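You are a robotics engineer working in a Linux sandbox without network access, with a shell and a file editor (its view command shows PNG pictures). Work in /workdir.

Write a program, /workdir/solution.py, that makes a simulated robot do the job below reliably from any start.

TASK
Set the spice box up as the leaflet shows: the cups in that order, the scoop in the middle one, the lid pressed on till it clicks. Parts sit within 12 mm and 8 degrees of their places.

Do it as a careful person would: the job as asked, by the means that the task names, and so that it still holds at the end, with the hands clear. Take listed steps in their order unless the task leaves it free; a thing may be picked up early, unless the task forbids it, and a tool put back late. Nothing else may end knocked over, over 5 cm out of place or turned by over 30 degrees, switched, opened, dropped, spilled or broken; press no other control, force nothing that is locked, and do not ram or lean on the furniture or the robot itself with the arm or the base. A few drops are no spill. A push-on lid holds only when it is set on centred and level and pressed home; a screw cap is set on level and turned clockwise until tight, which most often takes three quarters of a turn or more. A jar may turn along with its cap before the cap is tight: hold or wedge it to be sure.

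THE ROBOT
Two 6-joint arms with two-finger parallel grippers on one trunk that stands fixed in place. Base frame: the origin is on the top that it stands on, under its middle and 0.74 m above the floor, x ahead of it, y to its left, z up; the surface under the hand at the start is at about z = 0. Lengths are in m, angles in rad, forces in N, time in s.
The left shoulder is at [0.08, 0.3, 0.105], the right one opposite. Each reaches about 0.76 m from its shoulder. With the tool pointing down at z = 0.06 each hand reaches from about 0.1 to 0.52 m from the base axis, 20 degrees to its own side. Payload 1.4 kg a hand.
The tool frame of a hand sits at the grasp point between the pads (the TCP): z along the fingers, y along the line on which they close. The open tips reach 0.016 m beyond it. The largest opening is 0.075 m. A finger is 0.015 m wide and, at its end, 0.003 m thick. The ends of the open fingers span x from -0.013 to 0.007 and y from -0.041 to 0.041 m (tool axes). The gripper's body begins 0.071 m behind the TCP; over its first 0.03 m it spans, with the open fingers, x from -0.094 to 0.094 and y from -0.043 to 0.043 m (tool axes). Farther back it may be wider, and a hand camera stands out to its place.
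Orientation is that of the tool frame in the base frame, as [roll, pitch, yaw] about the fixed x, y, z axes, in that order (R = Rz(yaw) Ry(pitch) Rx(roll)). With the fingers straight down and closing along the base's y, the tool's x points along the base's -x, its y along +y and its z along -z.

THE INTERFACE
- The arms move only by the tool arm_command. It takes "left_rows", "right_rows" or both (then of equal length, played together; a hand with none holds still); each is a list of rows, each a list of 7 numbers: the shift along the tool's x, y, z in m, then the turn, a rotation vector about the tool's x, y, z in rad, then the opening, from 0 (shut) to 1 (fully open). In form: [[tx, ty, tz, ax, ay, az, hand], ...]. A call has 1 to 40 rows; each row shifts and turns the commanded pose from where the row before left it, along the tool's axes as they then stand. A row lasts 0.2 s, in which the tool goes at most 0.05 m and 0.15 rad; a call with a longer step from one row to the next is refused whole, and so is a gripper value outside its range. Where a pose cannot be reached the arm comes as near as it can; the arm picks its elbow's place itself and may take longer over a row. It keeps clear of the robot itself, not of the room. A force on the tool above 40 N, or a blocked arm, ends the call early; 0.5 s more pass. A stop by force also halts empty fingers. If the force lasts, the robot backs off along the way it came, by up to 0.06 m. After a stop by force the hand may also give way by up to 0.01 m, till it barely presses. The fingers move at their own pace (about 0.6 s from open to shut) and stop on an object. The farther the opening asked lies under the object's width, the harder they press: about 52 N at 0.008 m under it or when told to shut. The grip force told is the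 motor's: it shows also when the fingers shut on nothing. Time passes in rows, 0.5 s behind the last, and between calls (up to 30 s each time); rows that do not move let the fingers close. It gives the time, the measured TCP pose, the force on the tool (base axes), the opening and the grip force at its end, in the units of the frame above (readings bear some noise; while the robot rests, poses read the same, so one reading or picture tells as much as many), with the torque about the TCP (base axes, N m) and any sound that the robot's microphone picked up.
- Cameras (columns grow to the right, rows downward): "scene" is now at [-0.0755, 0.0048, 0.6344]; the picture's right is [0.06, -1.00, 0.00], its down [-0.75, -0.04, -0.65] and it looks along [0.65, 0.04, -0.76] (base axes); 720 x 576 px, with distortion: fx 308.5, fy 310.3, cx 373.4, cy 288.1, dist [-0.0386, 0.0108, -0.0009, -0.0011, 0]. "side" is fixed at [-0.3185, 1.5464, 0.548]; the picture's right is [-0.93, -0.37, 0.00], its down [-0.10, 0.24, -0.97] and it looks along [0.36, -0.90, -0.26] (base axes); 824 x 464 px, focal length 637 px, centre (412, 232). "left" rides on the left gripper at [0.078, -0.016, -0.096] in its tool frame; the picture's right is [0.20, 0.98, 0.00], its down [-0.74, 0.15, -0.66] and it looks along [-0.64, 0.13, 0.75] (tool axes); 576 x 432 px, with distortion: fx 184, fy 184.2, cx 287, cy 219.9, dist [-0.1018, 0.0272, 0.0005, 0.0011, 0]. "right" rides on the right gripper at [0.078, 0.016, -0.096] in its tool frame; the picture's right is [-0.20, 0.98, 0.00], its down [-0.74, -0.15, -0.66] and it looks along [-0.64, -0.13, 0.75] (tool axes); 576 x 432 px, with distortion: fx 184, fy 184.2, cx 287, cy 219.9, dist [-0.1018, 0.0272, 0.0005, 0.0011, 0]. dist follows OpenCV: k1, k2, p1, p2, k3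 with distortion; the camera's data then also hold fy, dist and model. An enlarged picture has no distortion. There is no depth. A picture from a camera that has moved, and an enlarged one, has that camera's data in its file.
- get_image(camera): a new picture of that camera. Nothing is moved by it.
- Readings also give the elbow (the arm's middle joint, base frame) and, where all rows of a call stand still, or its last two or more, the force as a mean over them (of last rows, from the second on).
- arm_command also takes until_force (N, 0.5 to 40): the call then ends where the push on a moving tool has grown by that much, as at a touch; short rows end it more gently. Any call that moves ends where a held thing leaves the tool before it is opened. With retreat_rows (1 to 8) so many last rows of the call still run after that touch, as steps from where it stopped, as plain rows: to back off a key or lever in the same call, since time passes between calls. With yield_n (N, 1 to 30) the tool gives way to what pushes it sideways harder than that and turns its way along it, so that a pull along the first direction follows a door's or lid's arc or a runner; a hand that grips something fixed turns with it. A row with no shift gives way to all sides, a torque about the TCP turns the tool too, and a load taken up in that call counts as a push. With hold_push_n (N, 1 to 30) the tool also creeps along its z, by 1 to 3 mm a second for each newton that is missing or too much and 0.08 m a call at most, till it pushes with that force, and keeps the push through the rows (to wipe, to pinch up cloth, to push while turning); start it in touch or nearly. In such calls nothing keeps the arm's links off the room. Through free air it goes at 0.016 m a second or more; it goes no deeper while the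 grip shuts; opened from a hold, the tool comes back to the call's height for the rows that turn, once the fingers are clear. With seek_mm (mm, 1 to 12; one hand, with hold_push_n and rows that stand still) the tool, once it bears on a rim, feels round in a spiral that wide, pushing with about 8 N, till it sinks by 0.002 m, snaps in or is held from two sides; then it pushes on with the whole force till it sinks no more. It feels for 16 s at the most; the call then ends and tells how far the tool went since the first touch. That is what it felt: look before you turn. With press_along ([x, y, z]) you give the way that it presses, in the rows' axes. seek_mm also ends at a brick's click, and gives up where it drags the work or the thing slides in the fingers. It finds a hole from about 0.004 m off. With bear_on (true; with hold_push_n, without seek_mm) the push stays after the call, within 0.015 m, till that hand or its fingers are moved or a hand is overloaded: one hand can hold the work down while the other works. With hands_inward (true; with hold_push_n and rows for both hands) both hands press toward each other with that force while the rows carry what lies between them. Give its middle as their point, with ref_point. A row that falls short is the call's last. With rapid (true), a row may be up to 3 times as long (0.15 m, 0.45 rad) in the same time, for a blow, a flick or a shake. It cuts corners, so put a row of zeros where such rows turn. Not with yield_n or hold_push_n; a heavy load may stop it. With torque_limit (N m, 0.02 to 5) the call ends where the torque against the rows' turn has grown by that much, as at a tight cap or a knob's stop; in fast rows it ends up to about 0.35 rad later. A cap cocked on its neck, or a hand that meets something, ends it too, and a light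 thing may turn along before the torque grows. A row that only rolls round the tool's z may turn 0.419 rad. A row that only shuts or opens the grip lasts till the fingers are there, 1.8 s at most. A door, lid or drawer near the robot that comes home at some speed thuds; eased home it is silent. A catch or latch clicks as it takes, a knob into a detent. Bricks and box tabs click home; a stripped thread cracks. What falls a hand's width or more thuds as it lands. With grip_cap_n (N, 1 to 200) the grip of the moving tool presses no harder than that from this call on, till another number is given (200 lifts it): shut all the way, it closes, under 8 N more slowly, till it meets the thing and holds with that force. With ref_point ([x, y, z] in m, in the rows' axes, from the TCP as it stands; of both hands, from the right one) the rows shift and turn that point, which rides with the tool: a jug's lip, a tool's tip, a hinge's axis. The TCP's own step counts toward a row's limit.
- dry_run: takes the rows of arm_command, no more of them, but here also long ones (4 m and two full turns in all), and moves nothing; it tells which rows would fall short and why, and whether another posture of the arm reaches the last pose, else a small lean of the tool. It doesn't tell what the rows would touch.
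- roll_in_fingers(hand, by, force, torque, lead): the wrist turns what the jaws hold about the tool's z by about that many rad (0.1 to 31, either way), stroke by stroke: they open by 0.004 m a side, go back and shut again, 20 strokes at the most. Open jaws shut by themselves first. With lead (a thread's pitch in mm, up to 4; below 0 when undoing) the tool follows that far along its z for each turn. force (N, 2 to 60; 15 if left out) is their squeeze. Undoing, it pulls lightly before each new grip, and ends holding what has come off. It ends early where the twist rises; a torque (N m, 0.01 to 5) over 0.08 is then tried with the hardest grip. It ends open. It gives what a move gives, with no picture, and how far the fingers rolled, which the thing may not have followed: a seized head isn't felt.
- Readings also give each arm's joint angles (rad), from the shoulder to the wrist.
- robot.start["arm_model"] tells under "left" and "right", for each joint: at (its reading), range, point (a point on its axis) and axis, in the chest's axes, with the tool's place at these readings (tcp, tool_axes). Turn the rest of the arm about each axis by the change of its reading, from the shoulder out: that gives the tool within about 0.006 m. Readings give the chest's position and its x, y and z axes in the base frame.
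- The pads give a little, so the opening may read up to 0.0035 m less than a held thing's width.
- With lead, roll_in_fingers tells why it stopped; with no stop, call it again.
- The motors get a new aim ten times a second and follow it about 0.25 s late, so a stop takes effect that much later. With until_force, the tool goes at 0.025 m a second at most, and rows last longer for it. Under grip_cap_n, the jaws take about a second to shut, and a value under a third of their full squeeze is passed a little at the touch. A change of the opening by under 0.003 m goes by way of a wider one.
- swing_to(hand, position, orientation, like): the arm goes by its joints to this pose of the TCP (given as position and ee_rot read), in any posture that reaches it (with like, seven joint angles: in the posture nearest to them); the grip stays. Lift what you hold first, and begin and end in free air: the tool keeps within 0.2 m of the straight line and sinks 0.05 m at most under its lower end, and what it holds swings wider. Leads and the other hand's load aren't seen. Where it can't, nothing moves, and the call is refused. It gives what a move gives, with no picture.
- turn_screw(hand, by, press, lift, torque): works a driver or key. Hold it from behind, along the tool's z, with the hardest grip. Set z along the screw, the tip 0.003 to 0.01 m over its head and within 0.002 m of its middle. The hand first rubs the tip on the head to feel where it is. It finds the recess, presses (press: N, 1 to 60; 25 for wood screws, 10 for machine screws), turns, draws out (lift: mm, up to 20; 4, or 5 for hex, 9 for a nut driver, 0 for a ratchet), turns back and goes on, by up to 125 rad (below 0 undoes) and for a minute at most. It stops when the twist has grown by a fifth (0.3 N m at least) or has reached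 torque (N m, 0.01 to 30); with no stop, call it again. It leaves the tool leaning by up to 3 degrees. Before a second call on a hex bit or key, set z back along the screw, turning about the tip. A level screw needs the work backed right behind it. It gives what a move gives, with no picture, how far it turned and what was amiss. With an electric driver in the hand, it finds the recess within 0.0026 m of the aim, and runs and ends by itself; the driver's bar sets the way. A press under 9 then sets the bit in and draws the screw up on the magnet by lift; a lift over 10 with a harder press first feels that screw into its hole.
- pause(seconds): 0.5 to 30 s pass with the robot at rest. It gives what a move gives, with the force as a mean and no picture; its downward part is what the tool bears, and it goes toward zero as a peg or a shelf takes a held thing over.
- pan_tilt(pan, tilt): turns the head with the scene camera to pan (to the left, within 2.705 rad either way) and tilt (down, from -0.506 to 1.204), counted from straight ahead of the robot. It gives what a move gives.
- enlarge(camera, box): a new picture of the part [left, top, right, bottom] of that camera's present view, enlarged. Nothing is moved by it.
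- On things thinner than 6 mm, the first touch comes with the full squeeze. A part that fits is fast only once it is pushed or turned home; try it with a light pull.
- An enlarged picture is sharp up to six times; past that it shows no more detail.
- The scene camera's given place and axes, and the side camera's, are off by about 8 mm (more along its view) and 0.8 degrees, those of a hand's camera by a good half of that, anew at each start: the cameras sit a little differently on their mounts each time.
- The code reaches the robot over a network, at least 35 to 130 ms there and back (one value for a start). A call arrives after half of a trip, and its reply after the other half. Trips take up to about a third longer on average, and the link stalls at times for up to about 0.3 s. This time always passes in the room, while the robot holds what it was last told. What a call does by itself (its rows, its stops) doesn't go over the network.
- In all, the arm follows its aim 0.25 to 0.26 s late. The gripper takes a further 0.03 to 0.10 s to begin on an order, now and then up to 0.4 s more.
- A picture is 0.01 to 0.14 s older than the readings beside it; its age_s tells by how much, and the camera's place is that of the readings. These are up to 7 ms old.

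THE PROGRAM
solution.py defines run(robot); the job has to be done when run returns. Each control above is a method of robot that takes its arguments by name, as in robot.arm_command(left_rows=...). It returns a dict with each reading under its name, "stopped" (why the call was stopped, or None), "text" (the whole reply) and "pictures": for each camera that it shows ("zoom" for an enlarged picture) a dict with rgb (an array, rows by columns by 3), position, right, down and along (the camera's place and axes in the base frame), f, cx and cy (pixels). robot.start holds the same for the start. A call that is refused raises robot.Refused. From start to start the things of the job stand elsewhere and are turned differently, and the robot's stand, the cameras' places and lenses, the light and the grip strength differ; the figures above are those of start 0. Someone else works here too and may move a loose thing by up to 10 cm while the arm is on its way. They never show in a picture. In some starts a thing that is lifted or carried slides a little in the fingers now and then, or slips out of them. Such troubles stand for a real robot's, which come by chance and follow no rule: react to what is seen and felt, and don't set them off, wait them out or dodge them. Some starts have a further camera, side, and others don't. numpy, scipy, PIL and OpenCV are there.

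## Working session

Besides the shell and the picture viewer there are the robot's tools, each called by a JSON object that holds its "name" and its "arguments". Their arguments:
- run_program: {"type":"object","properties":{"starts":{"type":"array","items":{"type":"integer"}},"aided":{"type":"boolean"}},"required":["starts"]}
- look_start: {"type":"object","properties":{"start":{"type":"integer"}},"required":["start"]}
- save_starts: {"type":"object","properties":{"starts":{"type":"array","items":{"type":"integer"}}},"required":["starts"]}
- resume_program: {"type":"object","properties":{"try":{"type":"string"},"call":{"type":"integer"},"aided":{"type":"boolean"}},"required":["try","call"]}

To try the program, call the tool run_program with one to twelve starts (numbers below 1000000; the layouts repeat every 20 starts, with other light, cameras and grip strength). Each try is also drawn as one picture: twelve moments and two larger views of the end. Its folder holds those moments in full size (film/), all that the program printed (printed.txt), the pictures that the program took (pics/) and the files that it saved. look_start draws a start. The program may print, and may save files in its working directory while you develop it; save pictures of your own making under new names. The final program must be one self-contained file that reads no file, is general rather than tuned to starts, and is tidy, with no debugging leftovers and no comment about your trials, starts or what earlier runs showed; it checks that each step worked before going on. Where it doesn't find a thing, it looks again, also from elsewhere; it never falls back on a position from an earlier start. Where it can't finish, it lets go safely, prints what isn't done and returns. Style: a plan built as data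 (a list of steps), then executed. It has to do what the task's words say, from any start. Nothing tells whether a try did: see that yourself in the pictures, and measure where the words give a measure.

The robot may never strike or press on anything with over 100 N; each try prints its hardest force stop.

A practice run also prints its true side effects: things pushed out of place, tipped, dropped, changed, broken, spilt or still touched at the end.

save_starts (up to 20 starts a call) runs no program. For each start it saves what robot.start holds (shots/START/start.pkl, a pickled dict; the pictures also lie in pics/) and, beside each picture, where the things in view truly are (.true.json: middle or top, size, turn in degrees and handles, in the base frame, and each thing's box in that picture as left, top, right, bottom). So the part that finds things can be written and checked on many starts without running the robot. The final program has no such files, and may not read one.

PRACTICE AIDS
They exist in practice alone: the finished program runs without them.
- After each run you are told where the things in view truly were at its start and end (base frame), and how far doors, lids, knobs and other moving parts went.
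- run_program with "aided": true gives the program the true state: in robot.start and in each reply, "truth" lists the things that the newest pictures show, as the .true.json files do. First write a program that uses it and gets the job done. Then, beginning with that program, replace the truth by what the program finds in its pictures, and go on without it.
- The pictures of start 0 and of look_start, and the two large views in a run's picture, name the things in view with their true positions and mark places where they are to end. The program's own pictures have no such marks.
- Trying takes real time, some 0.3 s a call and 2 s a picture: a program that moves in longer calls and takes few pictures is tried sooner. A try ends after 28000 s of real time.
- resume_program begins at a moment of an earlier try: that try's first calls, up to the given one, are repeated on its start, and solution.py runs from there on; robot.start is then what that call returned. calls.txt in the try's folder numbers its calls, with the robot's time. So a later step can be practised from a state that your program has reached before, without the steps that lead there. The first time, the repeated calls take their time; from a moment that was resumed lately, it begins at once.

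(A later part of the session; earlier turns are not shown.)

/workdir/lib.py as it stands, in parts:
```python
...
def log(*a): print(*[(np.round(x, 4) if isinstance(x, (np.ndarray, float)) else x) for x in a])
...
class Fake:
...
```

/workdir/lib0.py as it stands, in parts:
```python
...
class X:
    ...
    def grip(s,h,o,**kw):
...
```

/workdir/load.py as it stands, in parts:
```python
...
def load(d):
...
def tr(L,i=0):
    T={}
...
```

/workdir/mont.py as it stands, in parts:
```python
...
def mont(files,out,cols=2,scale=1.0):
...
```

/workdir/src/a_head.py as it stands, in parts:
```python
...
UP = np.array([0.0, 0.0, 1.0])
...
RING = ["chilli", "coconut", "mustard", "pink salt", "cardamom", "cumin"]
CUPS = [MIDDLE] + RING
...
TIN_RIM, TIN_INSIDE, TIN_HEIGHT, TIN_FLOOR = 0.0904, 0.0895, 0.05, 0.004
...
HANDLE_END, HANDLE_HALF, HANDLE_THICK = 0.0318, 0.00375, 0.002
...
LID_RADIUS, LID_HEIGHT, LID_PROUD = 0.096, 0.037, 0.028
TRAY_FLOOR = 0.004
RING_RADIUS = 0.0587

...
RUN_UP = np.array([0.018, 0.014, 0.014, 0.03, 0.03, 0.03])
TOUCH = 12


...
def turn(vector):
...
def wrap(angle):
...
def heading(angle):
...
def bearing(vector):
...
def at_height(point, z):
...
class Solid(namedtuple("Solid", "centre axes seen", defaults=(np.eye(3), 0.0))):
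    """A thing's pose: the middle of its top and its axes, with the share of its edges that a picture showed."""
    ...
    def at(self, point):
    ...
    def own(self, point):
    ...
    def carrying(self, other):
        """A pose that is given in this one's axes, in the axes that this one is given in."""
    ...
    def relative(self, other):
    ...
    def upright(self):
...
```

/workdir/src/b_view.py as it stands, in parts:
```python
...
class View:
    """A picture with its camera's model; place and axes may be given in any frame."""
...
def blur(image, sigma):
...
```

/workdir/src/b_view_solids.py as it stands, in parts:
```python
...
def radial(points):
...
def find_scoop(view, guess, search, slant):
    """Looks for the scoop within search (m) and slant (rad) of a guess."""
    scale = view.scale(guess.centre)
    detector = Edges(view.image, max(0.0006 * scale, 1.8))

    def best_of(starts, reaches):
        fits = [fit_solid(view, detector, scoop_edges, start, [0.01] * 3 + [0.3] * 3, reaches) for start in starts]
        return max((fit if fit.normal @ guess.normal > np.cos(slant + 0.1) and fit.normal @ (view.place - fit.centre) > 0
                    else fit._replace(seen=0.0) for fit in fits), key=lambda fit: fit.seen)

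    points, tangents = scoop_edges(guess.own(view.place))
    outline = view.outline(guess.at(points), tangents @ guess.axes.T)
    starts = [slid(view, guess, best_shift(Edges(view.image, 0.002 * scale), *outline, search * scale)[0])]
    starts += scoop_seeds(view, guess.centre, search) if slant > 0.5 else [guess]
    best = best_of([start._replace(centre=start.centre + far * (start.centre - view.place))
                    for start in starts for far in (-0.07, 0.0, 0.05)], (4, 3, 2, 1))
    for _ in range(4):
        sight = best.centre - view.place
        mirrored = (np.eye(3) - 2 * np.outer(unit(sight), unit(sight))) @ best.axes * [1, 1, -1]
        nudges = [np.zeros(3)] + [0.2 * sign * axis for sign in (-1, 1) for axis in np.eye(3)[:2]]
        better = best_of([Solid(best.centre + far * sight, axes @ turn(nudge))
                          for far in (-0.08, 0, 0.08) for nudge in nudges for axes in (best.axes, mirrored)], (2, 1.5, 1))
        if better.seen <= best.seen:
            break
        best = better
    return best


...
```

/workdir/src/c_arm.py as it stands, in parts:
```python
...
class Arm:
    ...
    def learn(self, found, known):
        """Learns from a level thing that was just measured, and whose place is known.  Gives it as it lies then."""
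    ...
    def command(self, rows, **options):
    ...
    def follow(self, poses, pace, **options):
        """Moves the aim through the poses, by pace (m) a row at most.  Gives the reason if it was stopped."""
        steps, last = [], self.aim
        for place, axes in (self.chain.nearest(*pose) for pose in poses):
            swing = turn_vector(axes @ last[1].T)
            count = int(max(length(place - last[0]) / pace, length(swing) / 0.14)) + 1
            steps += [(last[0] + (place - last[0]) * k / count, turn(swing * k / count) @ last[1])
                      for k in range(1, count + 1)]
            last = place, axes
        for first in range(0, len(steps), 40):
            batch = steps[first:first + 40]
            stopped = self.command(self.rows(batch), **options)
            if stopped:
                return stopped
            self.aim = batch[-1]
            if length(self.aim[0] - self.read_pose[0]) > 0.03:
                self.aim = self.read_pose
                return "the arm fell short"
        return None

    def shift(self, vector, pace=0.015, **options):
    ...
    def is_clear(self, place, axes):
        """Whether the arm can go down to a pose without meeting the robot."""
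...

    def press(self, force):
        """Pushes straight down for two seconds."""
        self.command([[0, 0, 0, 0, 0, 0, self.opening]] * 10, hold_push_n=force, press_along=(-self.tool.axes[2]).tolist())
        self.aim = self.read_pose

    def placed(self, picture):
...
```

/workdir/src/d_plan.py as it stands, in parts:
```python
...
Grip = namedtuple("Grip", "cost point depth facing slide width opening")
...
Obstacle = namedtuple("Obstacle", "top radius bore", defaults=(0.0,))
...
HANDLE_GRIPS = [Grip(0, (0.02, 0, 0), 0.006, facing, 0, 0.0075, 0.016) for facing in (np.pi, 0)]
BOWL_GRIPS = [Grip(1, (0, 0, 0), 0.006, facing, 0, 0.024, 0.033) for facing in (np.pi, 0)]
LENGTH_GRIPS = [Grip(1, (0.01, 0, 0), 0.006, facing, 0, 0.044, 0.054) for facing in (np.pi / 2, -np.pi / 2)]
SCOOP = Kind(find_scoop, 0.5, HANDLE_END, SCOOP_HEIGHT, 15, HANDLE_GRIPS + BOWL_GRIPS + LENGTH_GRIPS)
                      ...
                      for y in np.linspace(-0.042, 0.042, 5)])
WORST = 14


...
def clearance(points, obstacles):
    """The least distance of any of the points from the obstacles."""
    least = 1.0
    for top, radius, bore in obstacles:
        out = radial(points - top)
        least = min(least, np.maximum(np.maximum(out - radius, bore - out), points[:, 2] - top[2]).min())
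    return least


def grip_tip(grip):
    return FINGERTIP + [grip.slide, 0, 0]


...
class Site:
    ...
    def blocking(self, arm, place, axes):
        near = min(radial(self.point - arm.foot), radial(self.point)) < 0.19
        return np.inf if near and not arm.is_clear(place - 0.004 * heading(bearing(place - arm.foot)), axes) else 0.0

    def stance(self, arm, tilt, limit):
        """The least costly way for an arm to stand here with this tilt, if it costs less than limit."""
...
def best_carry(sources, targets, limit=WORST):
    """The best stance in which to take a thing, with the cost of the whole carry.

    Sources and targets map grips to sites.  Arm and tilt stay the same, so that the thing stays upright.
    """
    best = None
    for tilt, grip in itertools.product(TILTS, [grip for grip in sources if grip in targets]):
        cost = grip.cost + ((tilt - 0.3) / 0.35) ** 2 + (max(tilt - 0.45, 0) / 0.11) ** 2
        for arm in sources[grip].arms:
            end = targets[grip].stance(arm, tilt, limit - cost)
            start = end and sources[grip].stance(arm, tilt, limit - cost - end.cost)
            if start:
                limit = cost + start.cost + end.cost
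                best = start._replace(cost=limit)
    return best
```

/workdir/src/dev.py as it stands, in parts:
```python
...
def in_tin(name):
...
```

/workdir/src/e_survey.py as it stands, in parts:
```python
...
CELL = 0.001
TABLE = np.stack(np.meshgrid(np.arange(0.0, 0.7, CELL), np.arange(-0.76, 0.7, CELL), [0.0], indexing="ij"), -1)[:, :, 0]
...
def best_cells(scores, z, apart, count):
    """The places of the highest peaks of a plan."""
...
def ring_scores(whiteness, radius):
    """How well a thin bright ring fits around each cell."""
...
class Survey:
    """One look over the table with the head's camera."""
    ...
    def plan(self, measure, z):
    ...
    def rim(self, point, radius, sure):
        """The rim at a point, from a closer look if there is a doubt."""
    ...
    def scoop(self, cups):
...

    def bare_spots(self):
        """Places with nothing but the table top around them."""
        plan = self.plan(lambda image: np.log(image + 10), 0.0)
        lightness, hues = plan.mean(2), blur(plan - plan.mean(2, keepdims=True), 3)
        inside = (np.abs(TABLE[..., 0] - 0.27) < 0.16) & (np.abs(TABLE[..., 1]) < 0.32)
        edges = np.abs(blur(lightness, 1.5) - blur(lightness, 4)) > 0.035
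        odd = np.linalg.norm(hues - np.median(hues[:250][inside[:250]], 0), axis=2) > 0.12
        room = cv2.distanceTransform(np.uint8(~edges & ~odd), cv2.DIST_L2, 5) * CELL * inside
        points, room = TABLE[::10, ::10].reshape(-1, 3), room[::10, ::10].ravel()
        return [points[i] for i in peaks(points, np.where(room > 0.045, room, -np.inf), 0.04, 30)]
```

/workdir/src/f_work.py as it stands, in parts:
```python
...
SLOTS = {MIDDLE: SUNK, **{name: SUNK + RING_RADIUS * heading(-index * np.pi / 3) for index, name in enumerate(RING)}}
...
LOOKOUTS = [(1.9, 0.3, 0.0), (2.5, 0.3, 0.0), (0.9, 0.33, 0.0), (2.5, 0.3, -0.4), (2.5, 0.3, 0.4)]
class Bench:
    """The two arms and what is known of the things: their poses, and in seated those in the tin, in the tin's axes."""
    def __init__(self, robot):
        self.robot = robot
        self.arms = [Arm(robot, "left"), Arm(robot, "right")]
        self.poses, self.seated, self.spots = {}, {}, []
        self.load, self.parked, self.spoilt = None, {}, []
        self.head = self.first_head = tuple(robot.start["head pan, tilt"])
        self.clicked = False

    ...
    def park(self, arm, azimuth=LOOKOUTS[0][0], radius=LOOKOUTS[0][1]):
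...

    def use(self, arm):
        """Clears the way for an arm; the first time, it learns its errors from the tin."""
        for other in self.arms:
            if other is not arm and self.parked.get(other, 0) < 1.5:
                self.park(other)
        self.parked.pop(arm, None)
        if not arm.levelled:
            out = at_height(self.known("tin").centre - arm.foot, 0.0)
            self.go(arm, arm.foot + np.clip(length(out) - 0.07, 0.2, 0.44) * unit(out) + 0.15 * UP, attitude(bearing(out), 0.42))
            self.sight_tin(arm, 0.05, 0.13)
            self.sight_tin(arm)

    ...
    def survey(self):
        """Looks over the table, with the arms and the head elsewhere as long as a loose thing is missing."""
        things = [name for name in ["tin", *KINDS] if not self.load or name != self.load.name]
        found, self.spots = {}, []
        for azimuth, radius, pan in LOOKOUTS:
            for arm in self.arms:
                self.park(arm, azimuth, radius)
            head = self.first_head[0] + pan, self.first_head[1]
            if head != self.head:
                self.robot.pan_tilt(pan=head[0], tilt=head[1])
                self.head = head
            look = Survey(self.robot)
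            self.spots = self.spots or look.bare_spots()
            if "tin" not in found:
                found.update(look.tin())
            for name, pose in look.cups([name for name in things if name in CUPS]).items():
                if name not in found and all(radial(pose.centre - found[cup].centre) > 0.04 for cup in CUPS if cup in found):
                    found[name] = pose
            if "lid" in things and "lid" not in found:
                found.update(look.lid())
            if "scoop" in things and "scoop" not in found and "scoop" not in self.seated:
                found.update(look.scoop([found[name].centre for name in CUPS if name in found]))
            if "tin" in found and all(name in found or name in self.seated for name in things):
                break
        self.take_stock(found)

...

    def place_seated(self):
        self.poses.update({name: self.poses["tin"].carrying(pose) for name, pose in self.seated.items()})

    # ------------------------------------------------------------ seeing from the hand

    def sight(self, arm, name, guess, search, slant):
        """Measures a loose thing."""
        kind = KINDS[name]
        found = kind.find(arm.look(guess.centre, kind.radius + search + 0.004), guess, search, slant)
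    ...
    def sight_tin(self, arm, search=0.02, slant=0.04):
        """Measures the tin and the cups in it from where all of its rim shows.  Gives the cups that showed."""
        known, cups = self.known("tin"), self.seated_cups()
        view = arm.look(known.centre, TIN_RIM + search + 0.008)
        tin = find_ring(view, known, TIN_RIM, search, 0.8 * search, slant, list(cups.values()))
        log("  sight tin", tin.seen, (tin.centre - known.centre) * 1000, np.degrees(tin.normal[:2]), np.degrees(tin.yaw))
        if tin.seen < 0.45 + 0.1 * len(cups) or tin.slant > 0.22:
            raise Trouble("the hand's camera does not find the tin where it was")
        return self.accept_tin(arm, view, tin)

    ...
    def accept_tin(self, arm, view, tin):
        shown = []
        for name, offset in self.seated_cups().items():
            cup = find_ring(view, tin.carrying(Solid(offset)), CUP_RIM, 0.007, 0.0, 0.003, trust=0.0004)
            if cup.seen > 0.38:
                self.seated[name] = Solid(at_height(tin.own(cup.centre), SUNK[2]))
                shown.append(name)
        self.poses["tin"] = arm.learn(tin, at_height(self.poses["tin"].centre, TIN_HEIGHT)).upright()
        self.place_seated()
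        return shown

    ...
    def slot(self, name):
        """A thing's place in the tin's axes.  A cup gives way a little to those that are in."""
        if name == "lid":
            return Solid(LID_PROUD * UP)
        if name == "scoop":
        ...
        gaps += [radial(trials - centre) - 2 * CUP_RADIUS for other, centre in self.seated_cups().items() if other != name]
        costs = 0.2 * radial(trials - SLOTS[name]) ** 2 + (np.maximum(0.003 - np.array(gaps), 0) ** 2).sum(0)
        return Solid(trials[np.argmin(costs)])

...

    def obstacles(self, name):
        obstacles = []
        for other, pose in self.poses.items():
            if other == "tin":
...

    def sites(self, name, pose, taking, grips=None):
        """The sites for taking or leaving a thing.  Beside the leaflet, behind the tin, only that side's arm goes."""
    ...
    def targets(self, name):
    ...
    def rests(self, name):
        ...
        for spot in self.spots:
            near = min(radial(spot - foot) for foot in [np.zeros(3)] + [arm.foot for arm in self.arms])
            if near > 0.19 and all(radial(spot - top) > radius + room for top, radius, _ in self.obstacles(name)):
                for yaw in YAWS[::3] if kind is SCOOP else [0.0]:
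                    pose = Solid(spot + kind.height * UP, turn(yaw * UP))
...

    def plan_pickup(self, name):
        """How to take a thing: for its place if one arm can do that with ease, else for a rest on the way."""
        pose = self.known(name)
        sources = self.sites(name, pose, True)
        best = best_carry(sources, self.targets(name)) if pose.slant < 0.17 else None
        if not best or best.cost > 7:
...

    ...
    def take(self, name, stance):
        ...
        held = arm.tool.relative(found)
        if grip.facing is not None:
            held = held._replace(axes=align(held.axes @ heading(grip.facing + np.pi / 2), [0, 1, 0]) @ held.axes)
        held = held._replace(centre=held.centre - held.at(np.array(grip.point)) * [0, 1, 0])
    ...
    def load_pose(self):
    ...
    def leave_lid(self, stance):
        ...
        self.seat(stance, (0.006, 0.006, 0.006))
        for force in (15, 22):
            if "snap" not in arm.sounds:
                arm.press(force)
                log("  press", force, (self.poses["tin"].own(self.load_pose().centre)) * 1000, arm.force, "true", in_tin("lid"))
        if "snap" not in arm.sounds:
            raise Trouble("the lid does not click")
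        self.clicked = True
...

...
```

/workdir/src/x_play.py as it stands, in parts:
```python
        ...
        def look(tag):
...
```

View /tmp/m.png

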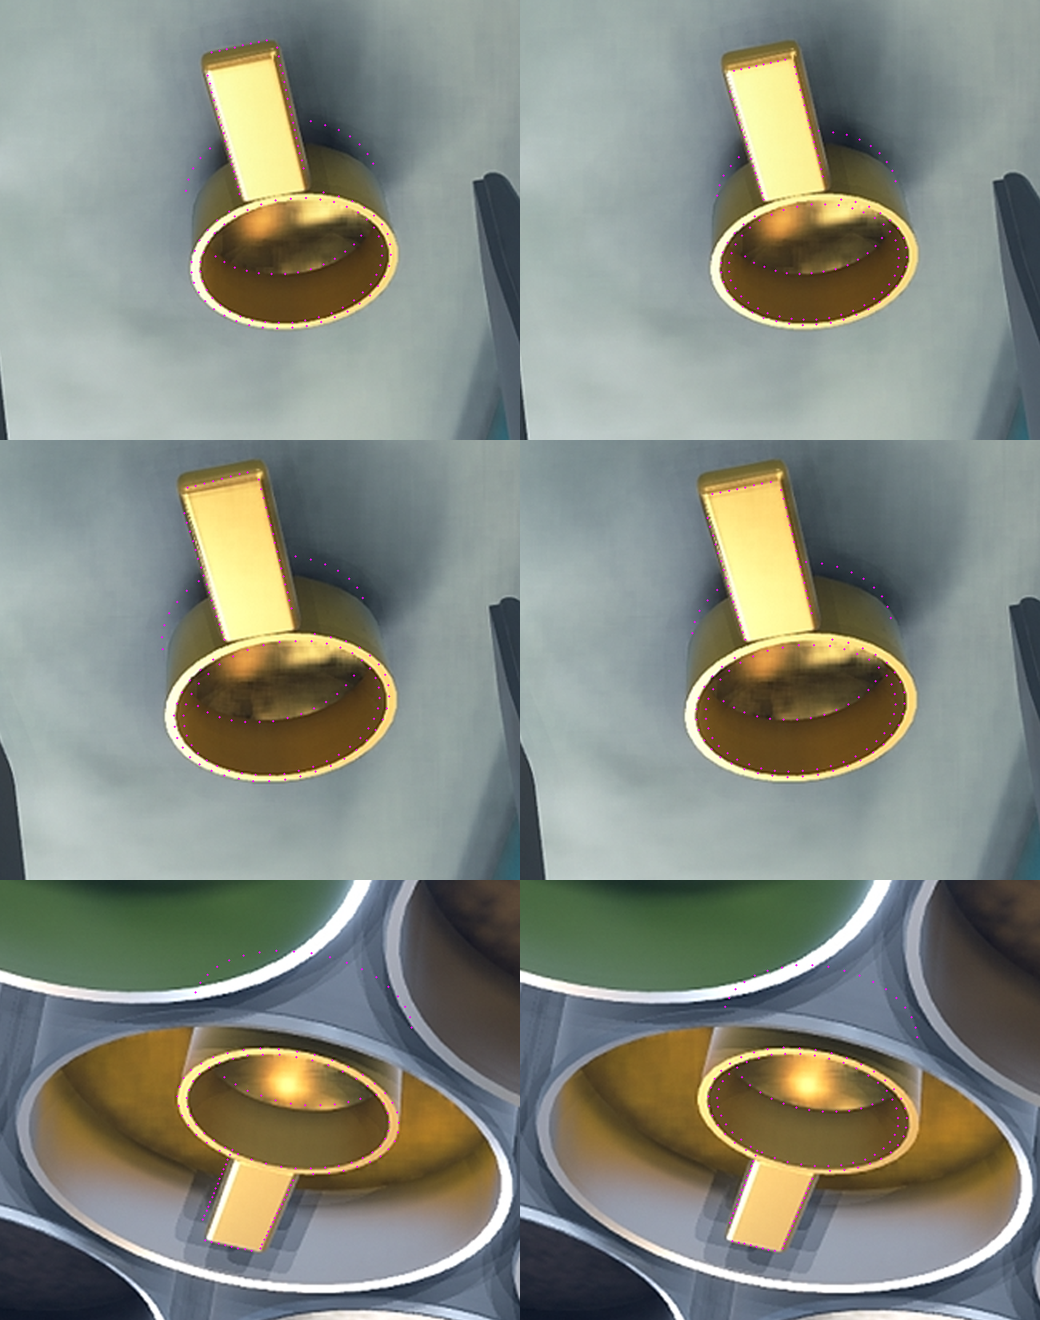

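```bash
cd /workdir && python - <<'E'
from lib import *
ims=[]
for d,k in (('015_start0',24),('015_start1',22),('014_start5',19),('007_start7',22),('007_start10',22),('015_start9',22)):
    L,p=load('runs/'+d); ims.append(cv2.resize(p[k]['rgb'],(500,400)))
for s in (18,10,7):
    L,p=load('runs/013_start%d'%s); ims.append(cv2.resize(p[10]['rgb'],(533,400))[:,16:516])
mont(ims,'/tmp/m.png',3,.85)
for s in range(20):
    import json
    T={t['name']:t for f in glob.glob('shots/%d/pics/*.true.json'%s) for t in (lambda j: j if isinstance(j,list) else j.get('things',j))(json.load(open(f)))}
    t=T.get('spice scoop'); print(s,t and (t['centre'],t['yaw'],t['tilt'],t['foot_top_z']), T['teal tray']['centre'][:2],T['teal tray']['size'])
E
```

```text
0 ([0.221, -0.277, 0.008], 94.0, 57, [-0.011, 0.026]) [0.361, -0.32] [0.28, 0.26, 0.012]
1 ([0.249, -0.338, 0.008], 52.0, 5, [-0.001, 0.016]) [0.388, -0.322] [0.28, 0.26, 0.012]
2 ([0.221, -0.164, 0.006], 8.0, 0, [0.0, 0.012]) [0.378, -0.237] [0.28, 0.26, 0.012]
3 ([0.164, -0.219, 0.006], 155.0, 0, [0.0, 0.012]) [0.392, -0.262] [0.28, 0.26, 0.012]
4 ([0.171, -0.233, 0.006], -110.0, 0, [0.0, 0.012]) [0.385, -0.429] [0.28, 0.26, 0.012]
5 ([0.251, -0.204, 0.01], -126.0, 0, [0.004, 0.016]) [0.363, -0.308] [0.28, 0.26, 0.012]
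6 ([0.154, -0.162, 0.006], 82.0, 0, [0.0, 0.012]) [0.378, -0.339] [0.28, 0.26, 0.012]
7 ([0.29, -0.321, 0.018], 93.0, 0, [0.012, 0.024]) [0.369, -0.19] [0.28, 0.26, 0.012]
8 ([0.157, -0.503, 0.006], -179.0, 0, [0.0, 0.012]) [0.372, -0.535] [0.28, 0.26, 0.012]
9 ([0.197, -0.216, 0.006], 105.0, 0, [0.0, 0.012]) [0.365, -0.295] [0.28, 0.26, 0.012]
10 ([0.251, -0.606, 0.011], 165.0, 26, [-0.005, 0.027]) [0.368, -0.495] [0.28, 0.26, 0.012]
11 ([0.326, -0.565, 0.006], -91.0, 0, [0.0, 0.012]) [0.369, -0.35] [0.28, 0.26, 0.012]
12 ([0.447, -0.531, 0.006], -29.0, 0, [0.0, 0.012]) [0.342, -0.338] [0.28, 0.26, 0.012]
13 ([0.265, -0.566, 0.01], 47.0, 0, [0.004, 0.016]) [0.289, -0.451] [0.28, 0.26, 0.012]
14 ([0.17, -0.196, 0.006], -63.0, 0, [0.0, 0.012]) [0.369, -0.329] [0.28, 0.26, 0.012]
15 ([0.264, -0.602, 0.006], -65.0, 0, [0.0, 0.012]) [0.345, -0.4] [0.28, 0.26, 0.012]
16 ([0.202, -0.393, 0.006], 37.0, 0, [0.0, 0.012]) [0.383, -0.329] [0.28, 0.26, 0.012]
17 ([0.242, -0.374, 0.01], -178.0, 0, [0.004, 0.016]) [0.371, -0.321] [0.28, 0.26, 0.012]
18 ([0.192, -0.401, 0.007], 83.0, 41, [-0.011, 0.025]) [0.329, -0.342] [0.28, 0.26, 0.012]
19 ([0.226, -0.384, 0.01], -118.0, 0, [0.004, 0.016]) [0.341, -0.429] [0.28, 0.26, 0.012]
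```

View /tmp/m.png

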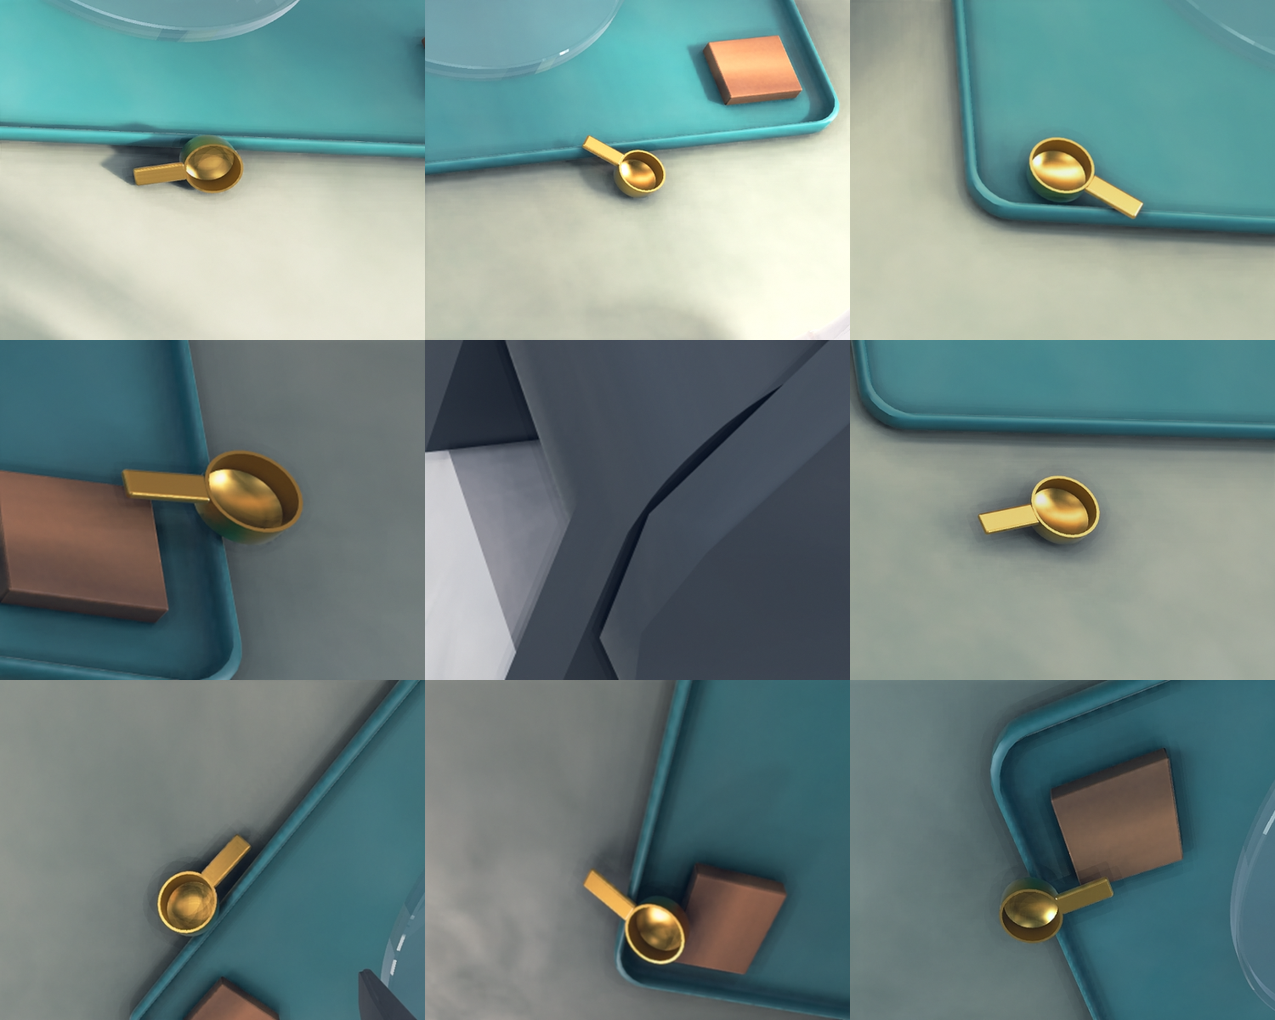

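```bash
cd /workdir && cat > sub.py <<'E'
def sub(f,a,b):
    f='/workdir/src/'+f if '/' not in f else f
    s=open(f).read(); assert s.count(a)==1,(f,a,s.count(a)); open(f,'w').write(s.replace(a,b))
E
python - <<'E'
from sub import sub
sub('c_arm.py','''            last = place, axes
        for first''','''            last = place, axes
        steps += [last] * SETTLING_ROWS
        for first''')
sub('c_arm.py','''"""Moves the aim through the poses, by pace (m) a row at most.  Gives the reason if it was stopped."""''','''"""Moves the aim through the poses, by pace (m) a row at most, and lets the links come to rest.

        Gives the reason if it was stopped.
        """''')
sub('a_head.py','TOUCH = 12\n','SETTLING_ROWS = 3\nTOUCH, PRESS = 12, 28\n')
sub('a_head.py','TRAY_FLOOR = 0.004\n','TRAY_FLOOR, TRAY_HEIGHT, TRAY_RIM = 0.004, 0.012, 0.006\n')
sub('c_arm.py','''    def press(self, force):
        """Pushes straight down for two seconds."""
        self.command([[0, 0, 0, 0, 0, 0, self.opening]] * 10, hold_push_n=force, press_along=(-self.tool.axes[2]).tolist())
        self.aim = self.read_pose
''','''    def press(self):
        """Pushes down step by step till something snaps or the push is as hard as it may be, and eases off again."""
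        start = self.aim
        for _ in range(12):
            if "snap" in self.sounds or self.force[2] > PRESS or self.shift(-0.002 * UP):
                break
            log("    press", self.force, self.tool.centre * 1000, "true", in_tin("lid"))
        self.follow([start], 0.012)
        return "snap" in self.sounds
''')
sub('f_work.py','''        for force in (15, 22):
            if "snap" not in arm.sounds:
                arm.press(force)
                log("  press", force, (self.poses["tin"].own(self.load_pose().centre)) * 1000, arm.force, "true", in_tin("lid"))
        if "snap" not in arm.sounds:
''','''        if not arm.press():
''')
sub('b_view_solids.py','for far in (-0.07, 0.0, 0.05)]','for far in (-0.07, -0.035, 0.0, 0.05)]')
sub('b_view_solids.py','for far in (-0.08, 0, 0.08) for nudge','for far in (-0.13, -0.07, 0, 0.07) for nudge')
sub('d_plan.py','''BOWL_GRIPS = [Grip(1, (0, 0, 0), 0.006, facing, 0, 0.024, 0.033) for facing in (np.pi, 0)]
''','''BOWL_GRIPS = [Grip(1 + 100 * abs(slide), (0, 0, 0), 0.006, facing, slide, 0.024, 0.032)
              for facing in np.radians([180, 0, 45, -45, 135, -135]) for slide in (0, -0.004, 0.004)]
''')
sub('d_plan.py','''            end = targets[grip].stance(arm, tilt, limit - cost)
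            start = end and sources[grip].stance(arm, tilt, limit - cost - end.cost)
            if start:
''','''            start = sources[grip].stance(arm, tilt, limit - cost)
            end = start and targets[grip].stance(arm, tilt, limit - cost - start.cost)
            if end:
''')
sub('d_plan.py','''        near = min(radial(self.point - arm.foot), radial(self.point)) < 0.19
        return np.inf if near and not arm.is_clear(place - 0.004 * heading(bearing(place - arm.foot)), axes) else 0.0
''','''        nearer = place - 0.004 * heading(bearing(place - arm.foot)) - 0.006 * UP
        return np.inf if from_robot(self.point, arm) < NEAR_ROBOT and not arm.is_clear(nearer, axes) else 0.0
''')
sub('d_plan.py','''def grip_tip(grip):''','''def from_robot(point, arm):
    """How far a point is from the head's post or the nearer arm's foot."""
    return min(radial(point - arm.foot * mirror) for mirror in ([0, 0, 0], [1, 1, 1], [1, -1, 1]))


def grip_tip(grip):''')
sub('d_plan.py','WORST = 14\n','WORST, NEAR_ROBOT = 14, 0.19\n')
sub('f_work.py','''            near = min(radial(spot - foot) for foot in [np.zeros(3)] + [arm.foot for arm in self.arms])
            if near > 0.19 and all(radial(spot - top) > radius + room for top, radius, _ in self.obstacles(name)):
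''','''            if (from_robot(spot, self.arms[0]) > NEAR_ROBOT + 0.02
                    and all(radial(spot - top) > radius + room for top, radius, _ in self.obstacles(name))):
''')
sub('f_work.py','''        sources = self.sites(name, pose, True)
''','''        if from_robot(pose.centre, self.arms[0]) < NEAR_ROBOT + 0.02:
            for arm in self.arms:
                self.make_way(arm)
        sources = self.sites(name, pose, True)
''')
sub('f_work.py','''        for other in self.arms:
            if other is not arm and self.parked.get(other, 0) < 1.5:
                self.park(other)
''','''        for other in self.arms:
            if other is not arm:
                self.make_way(other)
''')
sub('f_work.py','''    def use(self, arm):''','''    def make_way(self, arm):
        if self.parked.get(arm, 0) < LOOKOUTS[0][0]:
            self.park(arm)

    def use(self, arm):''')
sub('f_work.py','0.45 + 0.1 * len(cups)','0.45 + 0.05 * len(cups)')
sub('f_work.py','''        self.poses["tin"] = arm.learn(tin, at_height(self.poses["tin"].centre, TIN_HEIGHT)).upright()
        self.place_seated()
''','''        self.poses["tin"] = arm.learn(tin, at_height(self.poses["tin"].centre, TIN_HEIGHT)).upright()
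        self.place_seated()
''')
sub('f_work.py','''    def place_seated(self):
''','''    def place_seated(self):
        """Turns the tin's axes to fit the ring of cups as it stands, and gives the things in it their poses."""
        turns = [wrap(bearing(self.seated[name].centre) - bearing(SLOTS[name])) for name in RING if name in self.seated]
        ring = Solid(np.zeros(3), turn(np.mean([angle for angle in turns if abs(angle) < 0.2] or [0]) * UP))
        self.poses["tin"] = self.poses["tin"].carrying(ring)
        self.seated = {name: ring.relative(pose) if name == "scoop" else Solid(ring.own(pose.centre))
                       for name, pose in self.seated.items()}
''')
sub('f_work.py','np.maximum(0.003 - np.array(gaps), 0)','np.maximum(0.0025 - np.array(gaps), 0)')
sub('e_survey.py','''    def bare_spots(self):''','''    def tray_rims(self):
        """Points along the top of the rims of the blue and the teal tray."""
        blueness = self.plan(lambda image: (image[..., 2] - image[..., 0]) / (image.max(2) + 12), TRAY_HEIGHT / 2)
        trays = np.uint8(blur(blueness, 1) > np.median(blueness[150:400, 450:1050]) + 0.15)
        rims = np.zeros_like(trays)
        for outline in cv2.findContours(trays, cv2.RETR_EXTERNAL, cv2.CHAIN_APPROX_SIMPLE)[0]:
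            if cv2.contourArea(outline) * CELL ** 2 > 0.01:
                cv2.fillConvexPoly(rims, cv2.convexHull(outline), 1)
        inset = cv2.distanceTransform(rims, cv2.DIST_L2, 5) * CELL
        return TABLE[np.abs(inset - TRAY_RIM / 2) < CELL / 2] + TRAY_HEIGHT * UP

    def bare_spots(self):''')
E
cat > t17.py <<'E'
from lib import *
ims=[]
for d in ('015_start0','015_start1','014_start5','014_start3','015_start9','015_start2','015_start6','015_start4'):
    L,p=load('runs/'+d); k=[i for i,e in enumerate(L) if e[0]=='get_image'][0]
    f=Fake(L,p); f.i=k-1; S=Survey(f); R=S.tray_rims()
    T=tr(L,k); tin=S.rim(best_cells(ring_scores(S.whiteness,TIN_RIM),TIN_HEIGHT,.03,1)[0],TIN_RIM,0.)
    bl=S.plan(lambda image:(image[...,2]-image[...,0])/(image.max(2)+12),.006)
    t=T['teal tray']; c=np.array(t['centre'])
    print(d,'median',np.median(bl[150:400,450:1050]).round(2),'tray',bl[int(c[0]*1000)-90,int((c[1]+.76)*1000)].round(2),'table',bl[130,760].round(2),len(R))
    im=np.clip(S.plan(lambda i:i,.012),0,255).astype(np.uint8).copy()
    for q in R: im[int(round(q[0]*1000)),int(round((q[1]+.76)*1000))]=(255,0,255)
    s=np.array(T['spice scoop']['centre']); x,y=int(s[0]*1000),int((s[1]+.76)*1000)
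    ims.append(np.ascontiguousarray(im[100:560,150:1250][::-1,::-1]))
    if d in('015_start0','015_start1','014_start5'): cv2.imwrite('/tmp/z_%s.png'%d,cv2.resize(im[x-60:x+60,y-60:y+60][::-1,::-1,::-1],None,fx=4,fy=4))
mont(ims,'/tmp/m.png',2,.6); mont(sorted(glob.glob('/tmp/z_01*.png')),'/tmp/m2.png',3,1)
E
python t17.py
```

```text
015_start0 median 0.05 tray 0.33 table -0.07 2706
015_start1 median 0.1 tray 0.48 table -0.01 2497
014_start5 median 0.05 tray 0.37 table -0.04 2943
014_start3 median 0.11 tray 0.48 table 0.03 2575
015_start9 median 0.09 tray 0.45 table -0.01 2070
015_start2 median 0.1 tray 0.43 table 0.01 2832
015_start6 median 0.13 tray 0.47 table 0.05 2432
015_start4 median 0.1 tray 0.37 table 0.14 2958
```

View /tmp/m.png

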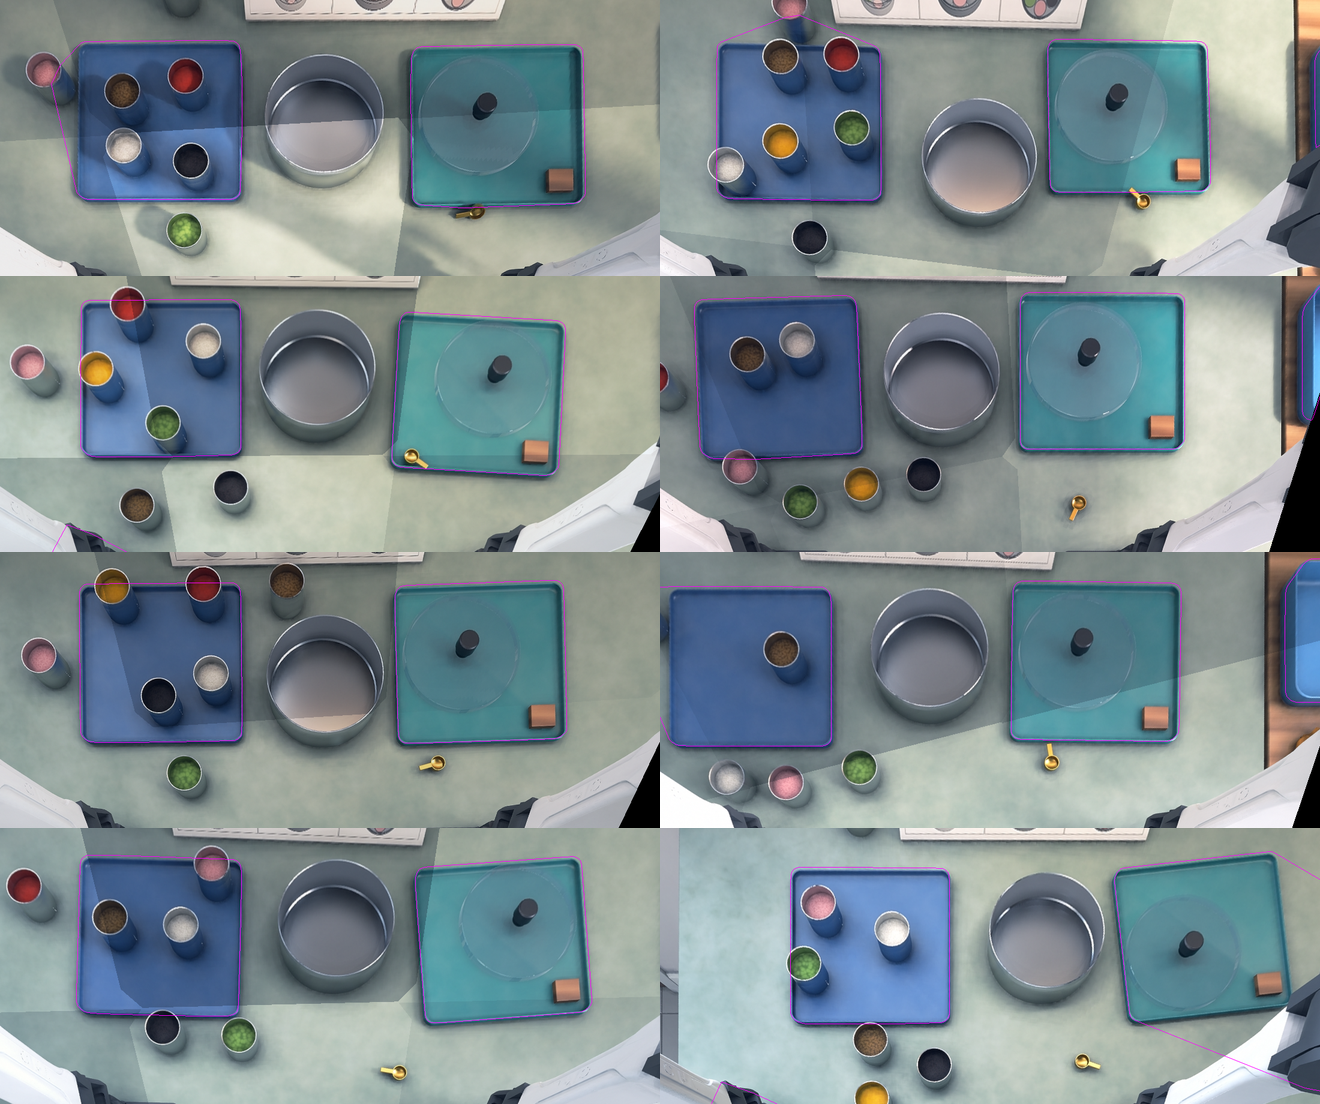

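View /tmp/m2.png

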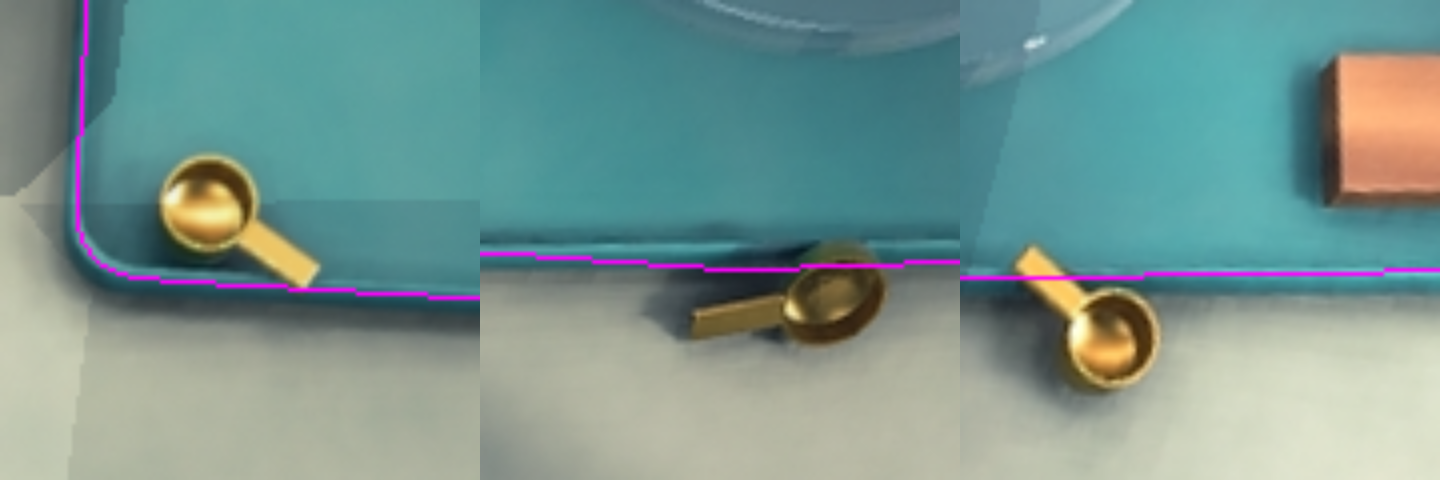

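```bash
cd /workdir && python - <<'E'
from sub import sub
s=open('src/e_survey.py').read()
a=s.index('    def tray_rims'); b=s.index('    def bare_spots')
s=s[:a]+'''    def tray_rim(self, point):
        """Points along the top of a blue or teal tray's rim, where it passes near a point."""
        tint = self.plan(lambda image: (image[..., 1:].mean(2) - image[..., 0]) / (image.max(2) + 12), 0.008)
        away = radial(TABLE - point)
        tint = blur(tint, 1) * (away < 0.075)
        patches = cv2.findContours(np.uint8(tint > max(0.25, 0.65 * tint.max())), cv2.RETR_EXTERNAL, cv2.CHAIN_APPROX_SIMPLE)
        tray = np.zeros(away.shape, np.uint8)
        for patch in patches[0]:
            if cv2.contourArea(patch) * CELL ** 2 > 0.001:
                cv2.fillConvexPoly(tray, cv2.convexHull(patch), 1)
        inset = cv2.distanceTransform(tray, cv2.DIST_L2, 5) * CELL
        return TABLE[(np.abs(inset - TRAY_RIM / 2) < CELL / 2) & (away < 0.055)][::2] + TRAY_HEIGHT * UP

'''+s[b:]
open('src/e_survey.py','w').write(s)
sub('f_work.py','''                found.update(look.scoop([found[name].centre for name in CUPS if name in found]))
''','''                found.update(look.scoop([found[name].centre for name in CUPS if name in found]))
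                self.tray_rim = look.tray_rim(found["scoop"].centre) if "scoop" in found else []
''')
sub('f_work.py','self.poses, self.seated, self.spots = {}, {}, []','self.poses, self.seated, self.spots, self.tray_rim = {}, {}, [], []')
sub('f_work.py','''    def obstacles(self, name):
        obstacles = []
''','''    def obstacles(self, name):
        obstacles = [Obstacle(top, TRAY_RIM / 2) for top in self.tray_rim if name == "scoop"]
''')
sub('d_plan.py','''        if grip.facing is not None:
            self.cost''','''        if grip in BOWL_GRIPS:
            self.obstacles += [Obstacle(pose.at(np.array([x, 0, 0])), HANDLE_HALF - 0.002) for x in (0.016, 0.02, 0.024)]
        if grip.facing is not None:
            self.cost''')
sub('d_plan.py','''    least = 1.0
    for top, radius, bore in obstacles:
        out = radial(points - top)
        least = min(least, np.maximum(np.maximum(out - radius, bore - out), points[:, 2] - top[2]).min())
    return least
''','''    if not obstacles:
        return np.inf
    tops, radii, bores = map(np.array, zip(*obstacles))
    offsets = points[:, None] - tops
    out = radial(offsets)
    return np.maximum(np.maximum(out - radii, bores - out), offsets[..., 2]).min()
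''')
E
cat > t17.py <<'E'
from lib import *
import time
ims=[]
for d in ('015_start0','015_start1','014_start5','015_start2','015_start9','015_start4'):
    L,p=load('runs/'+d); k=[i for i,e in enumerate(L) if e[0]=='get_image'][0]
    f=Fake(L,p); b=Bench(f); f.i=k-1; S=Survey(f)
    ks=[i for i in range(k+7,k+40) if L[i][0]=='enlarge' and L[i][1]['camera']=='scene' and L[i+1][0]!='enlarge'][0]
    t=tr(L,k)['spice scoop']; v=View(p[ks])
    S.zoom=lambda c,r: v
    sc=S.scoop([]).get('scoop')
    if not sc: continue
    R=S.tray_rim(sc.centre)
    im=np.clip(S.plan(lambda i:i,.012),0,255).astype(np.uint8).copy()
    for q in R: im[int(round(q[0]*1000)),int(round((q[1]+.76)*1000))]=(255,0,255)
    s=sc.centre; x,y=int(s[0]*1000),int((s[1]+.76)*1000)
    ims.append(cv2.resize(im[x-60:x+60,y-60:y+60][::-1,::-1],None,fx=3,fy=3))
    b.tray_rim=R; b.spots=S.bare_spots(); T=tr(L,k)
    b.poses={'scoop':sc,'tin':Solid(at_height(T['round spice tin']['centre'],.05)),'lid':Solid(at_height(T['spice tin lid']['centre'],.041))}
    b.seated={n:Solid(SLOTS[n]) for n in CUPS}; b.place_seated(); b.parked={a:1.9 for a in b.arms}
    n=[0]
    def clear(place,axes): n[0]+=1; return True
    for a in b.arms: a.is_clear=clear
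    t0=time.time(); st=b.plan_pickup('scoop'); print(d,st.arm.side,round(st.cost,1),st.grip,np.degrees([st.tilt,st.yaw]),'dry',n[0],'t',round(time.time()-t0,1),len(b.spots))
mont(ims,'/tmp/m.png',3,1)
E
python t17.py 2>&1 | grep -v survey
```

```text
015_start0 right 14.0 Grip(cost=1, point=(0.01, 0, 0), depth=0.006, facing=-1.5707963267948966, slide=0, width=0.044, opening=0.054) [20.      4.1387] dry 42 t 4.5 16
015_start1 right 11.8 Grip(cost=1, point=(0, 0, 0), depth=0.006, facing=np.float64(-0.7853981633974483), slide=0, width=0.024, opening=0.032) [30.      7.9361] dry 122 t 6.8 7
014_start5 right 5.5 Grip(cost=1, point=(0, 0, 0), depth=0.006, facing=np.float64(2.356194490192345), slide=0, width=0.024, opening=0.032) [8.     7.6203] dry 0 t 3.0 16
015_start2 left 6.0 Grip(cost=0, point=(0.02, 0, 0), depth=0.006, facing=0, slide=0, width=0.0075, opening=0.016) [30.      8.9836] dry 0 t 0.3 16
015_start9 right 1.2 Grip(cost=0, point=(0.02, 0, 0), depth=0.006, facing=3.141592653589793, slide=0, width=0.0075, opening=0.016) [ 14.     286.7448] dry 11 t 0.2 17
015_start4 right 4.1 Grip(cost=0, point=(0.02, 0, 0), depth=0.006, facing=3.141592653589793, slide=0, width=0.0075, opening=0.016) [14.     69.0094] dry 4 t 0.2 16
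```

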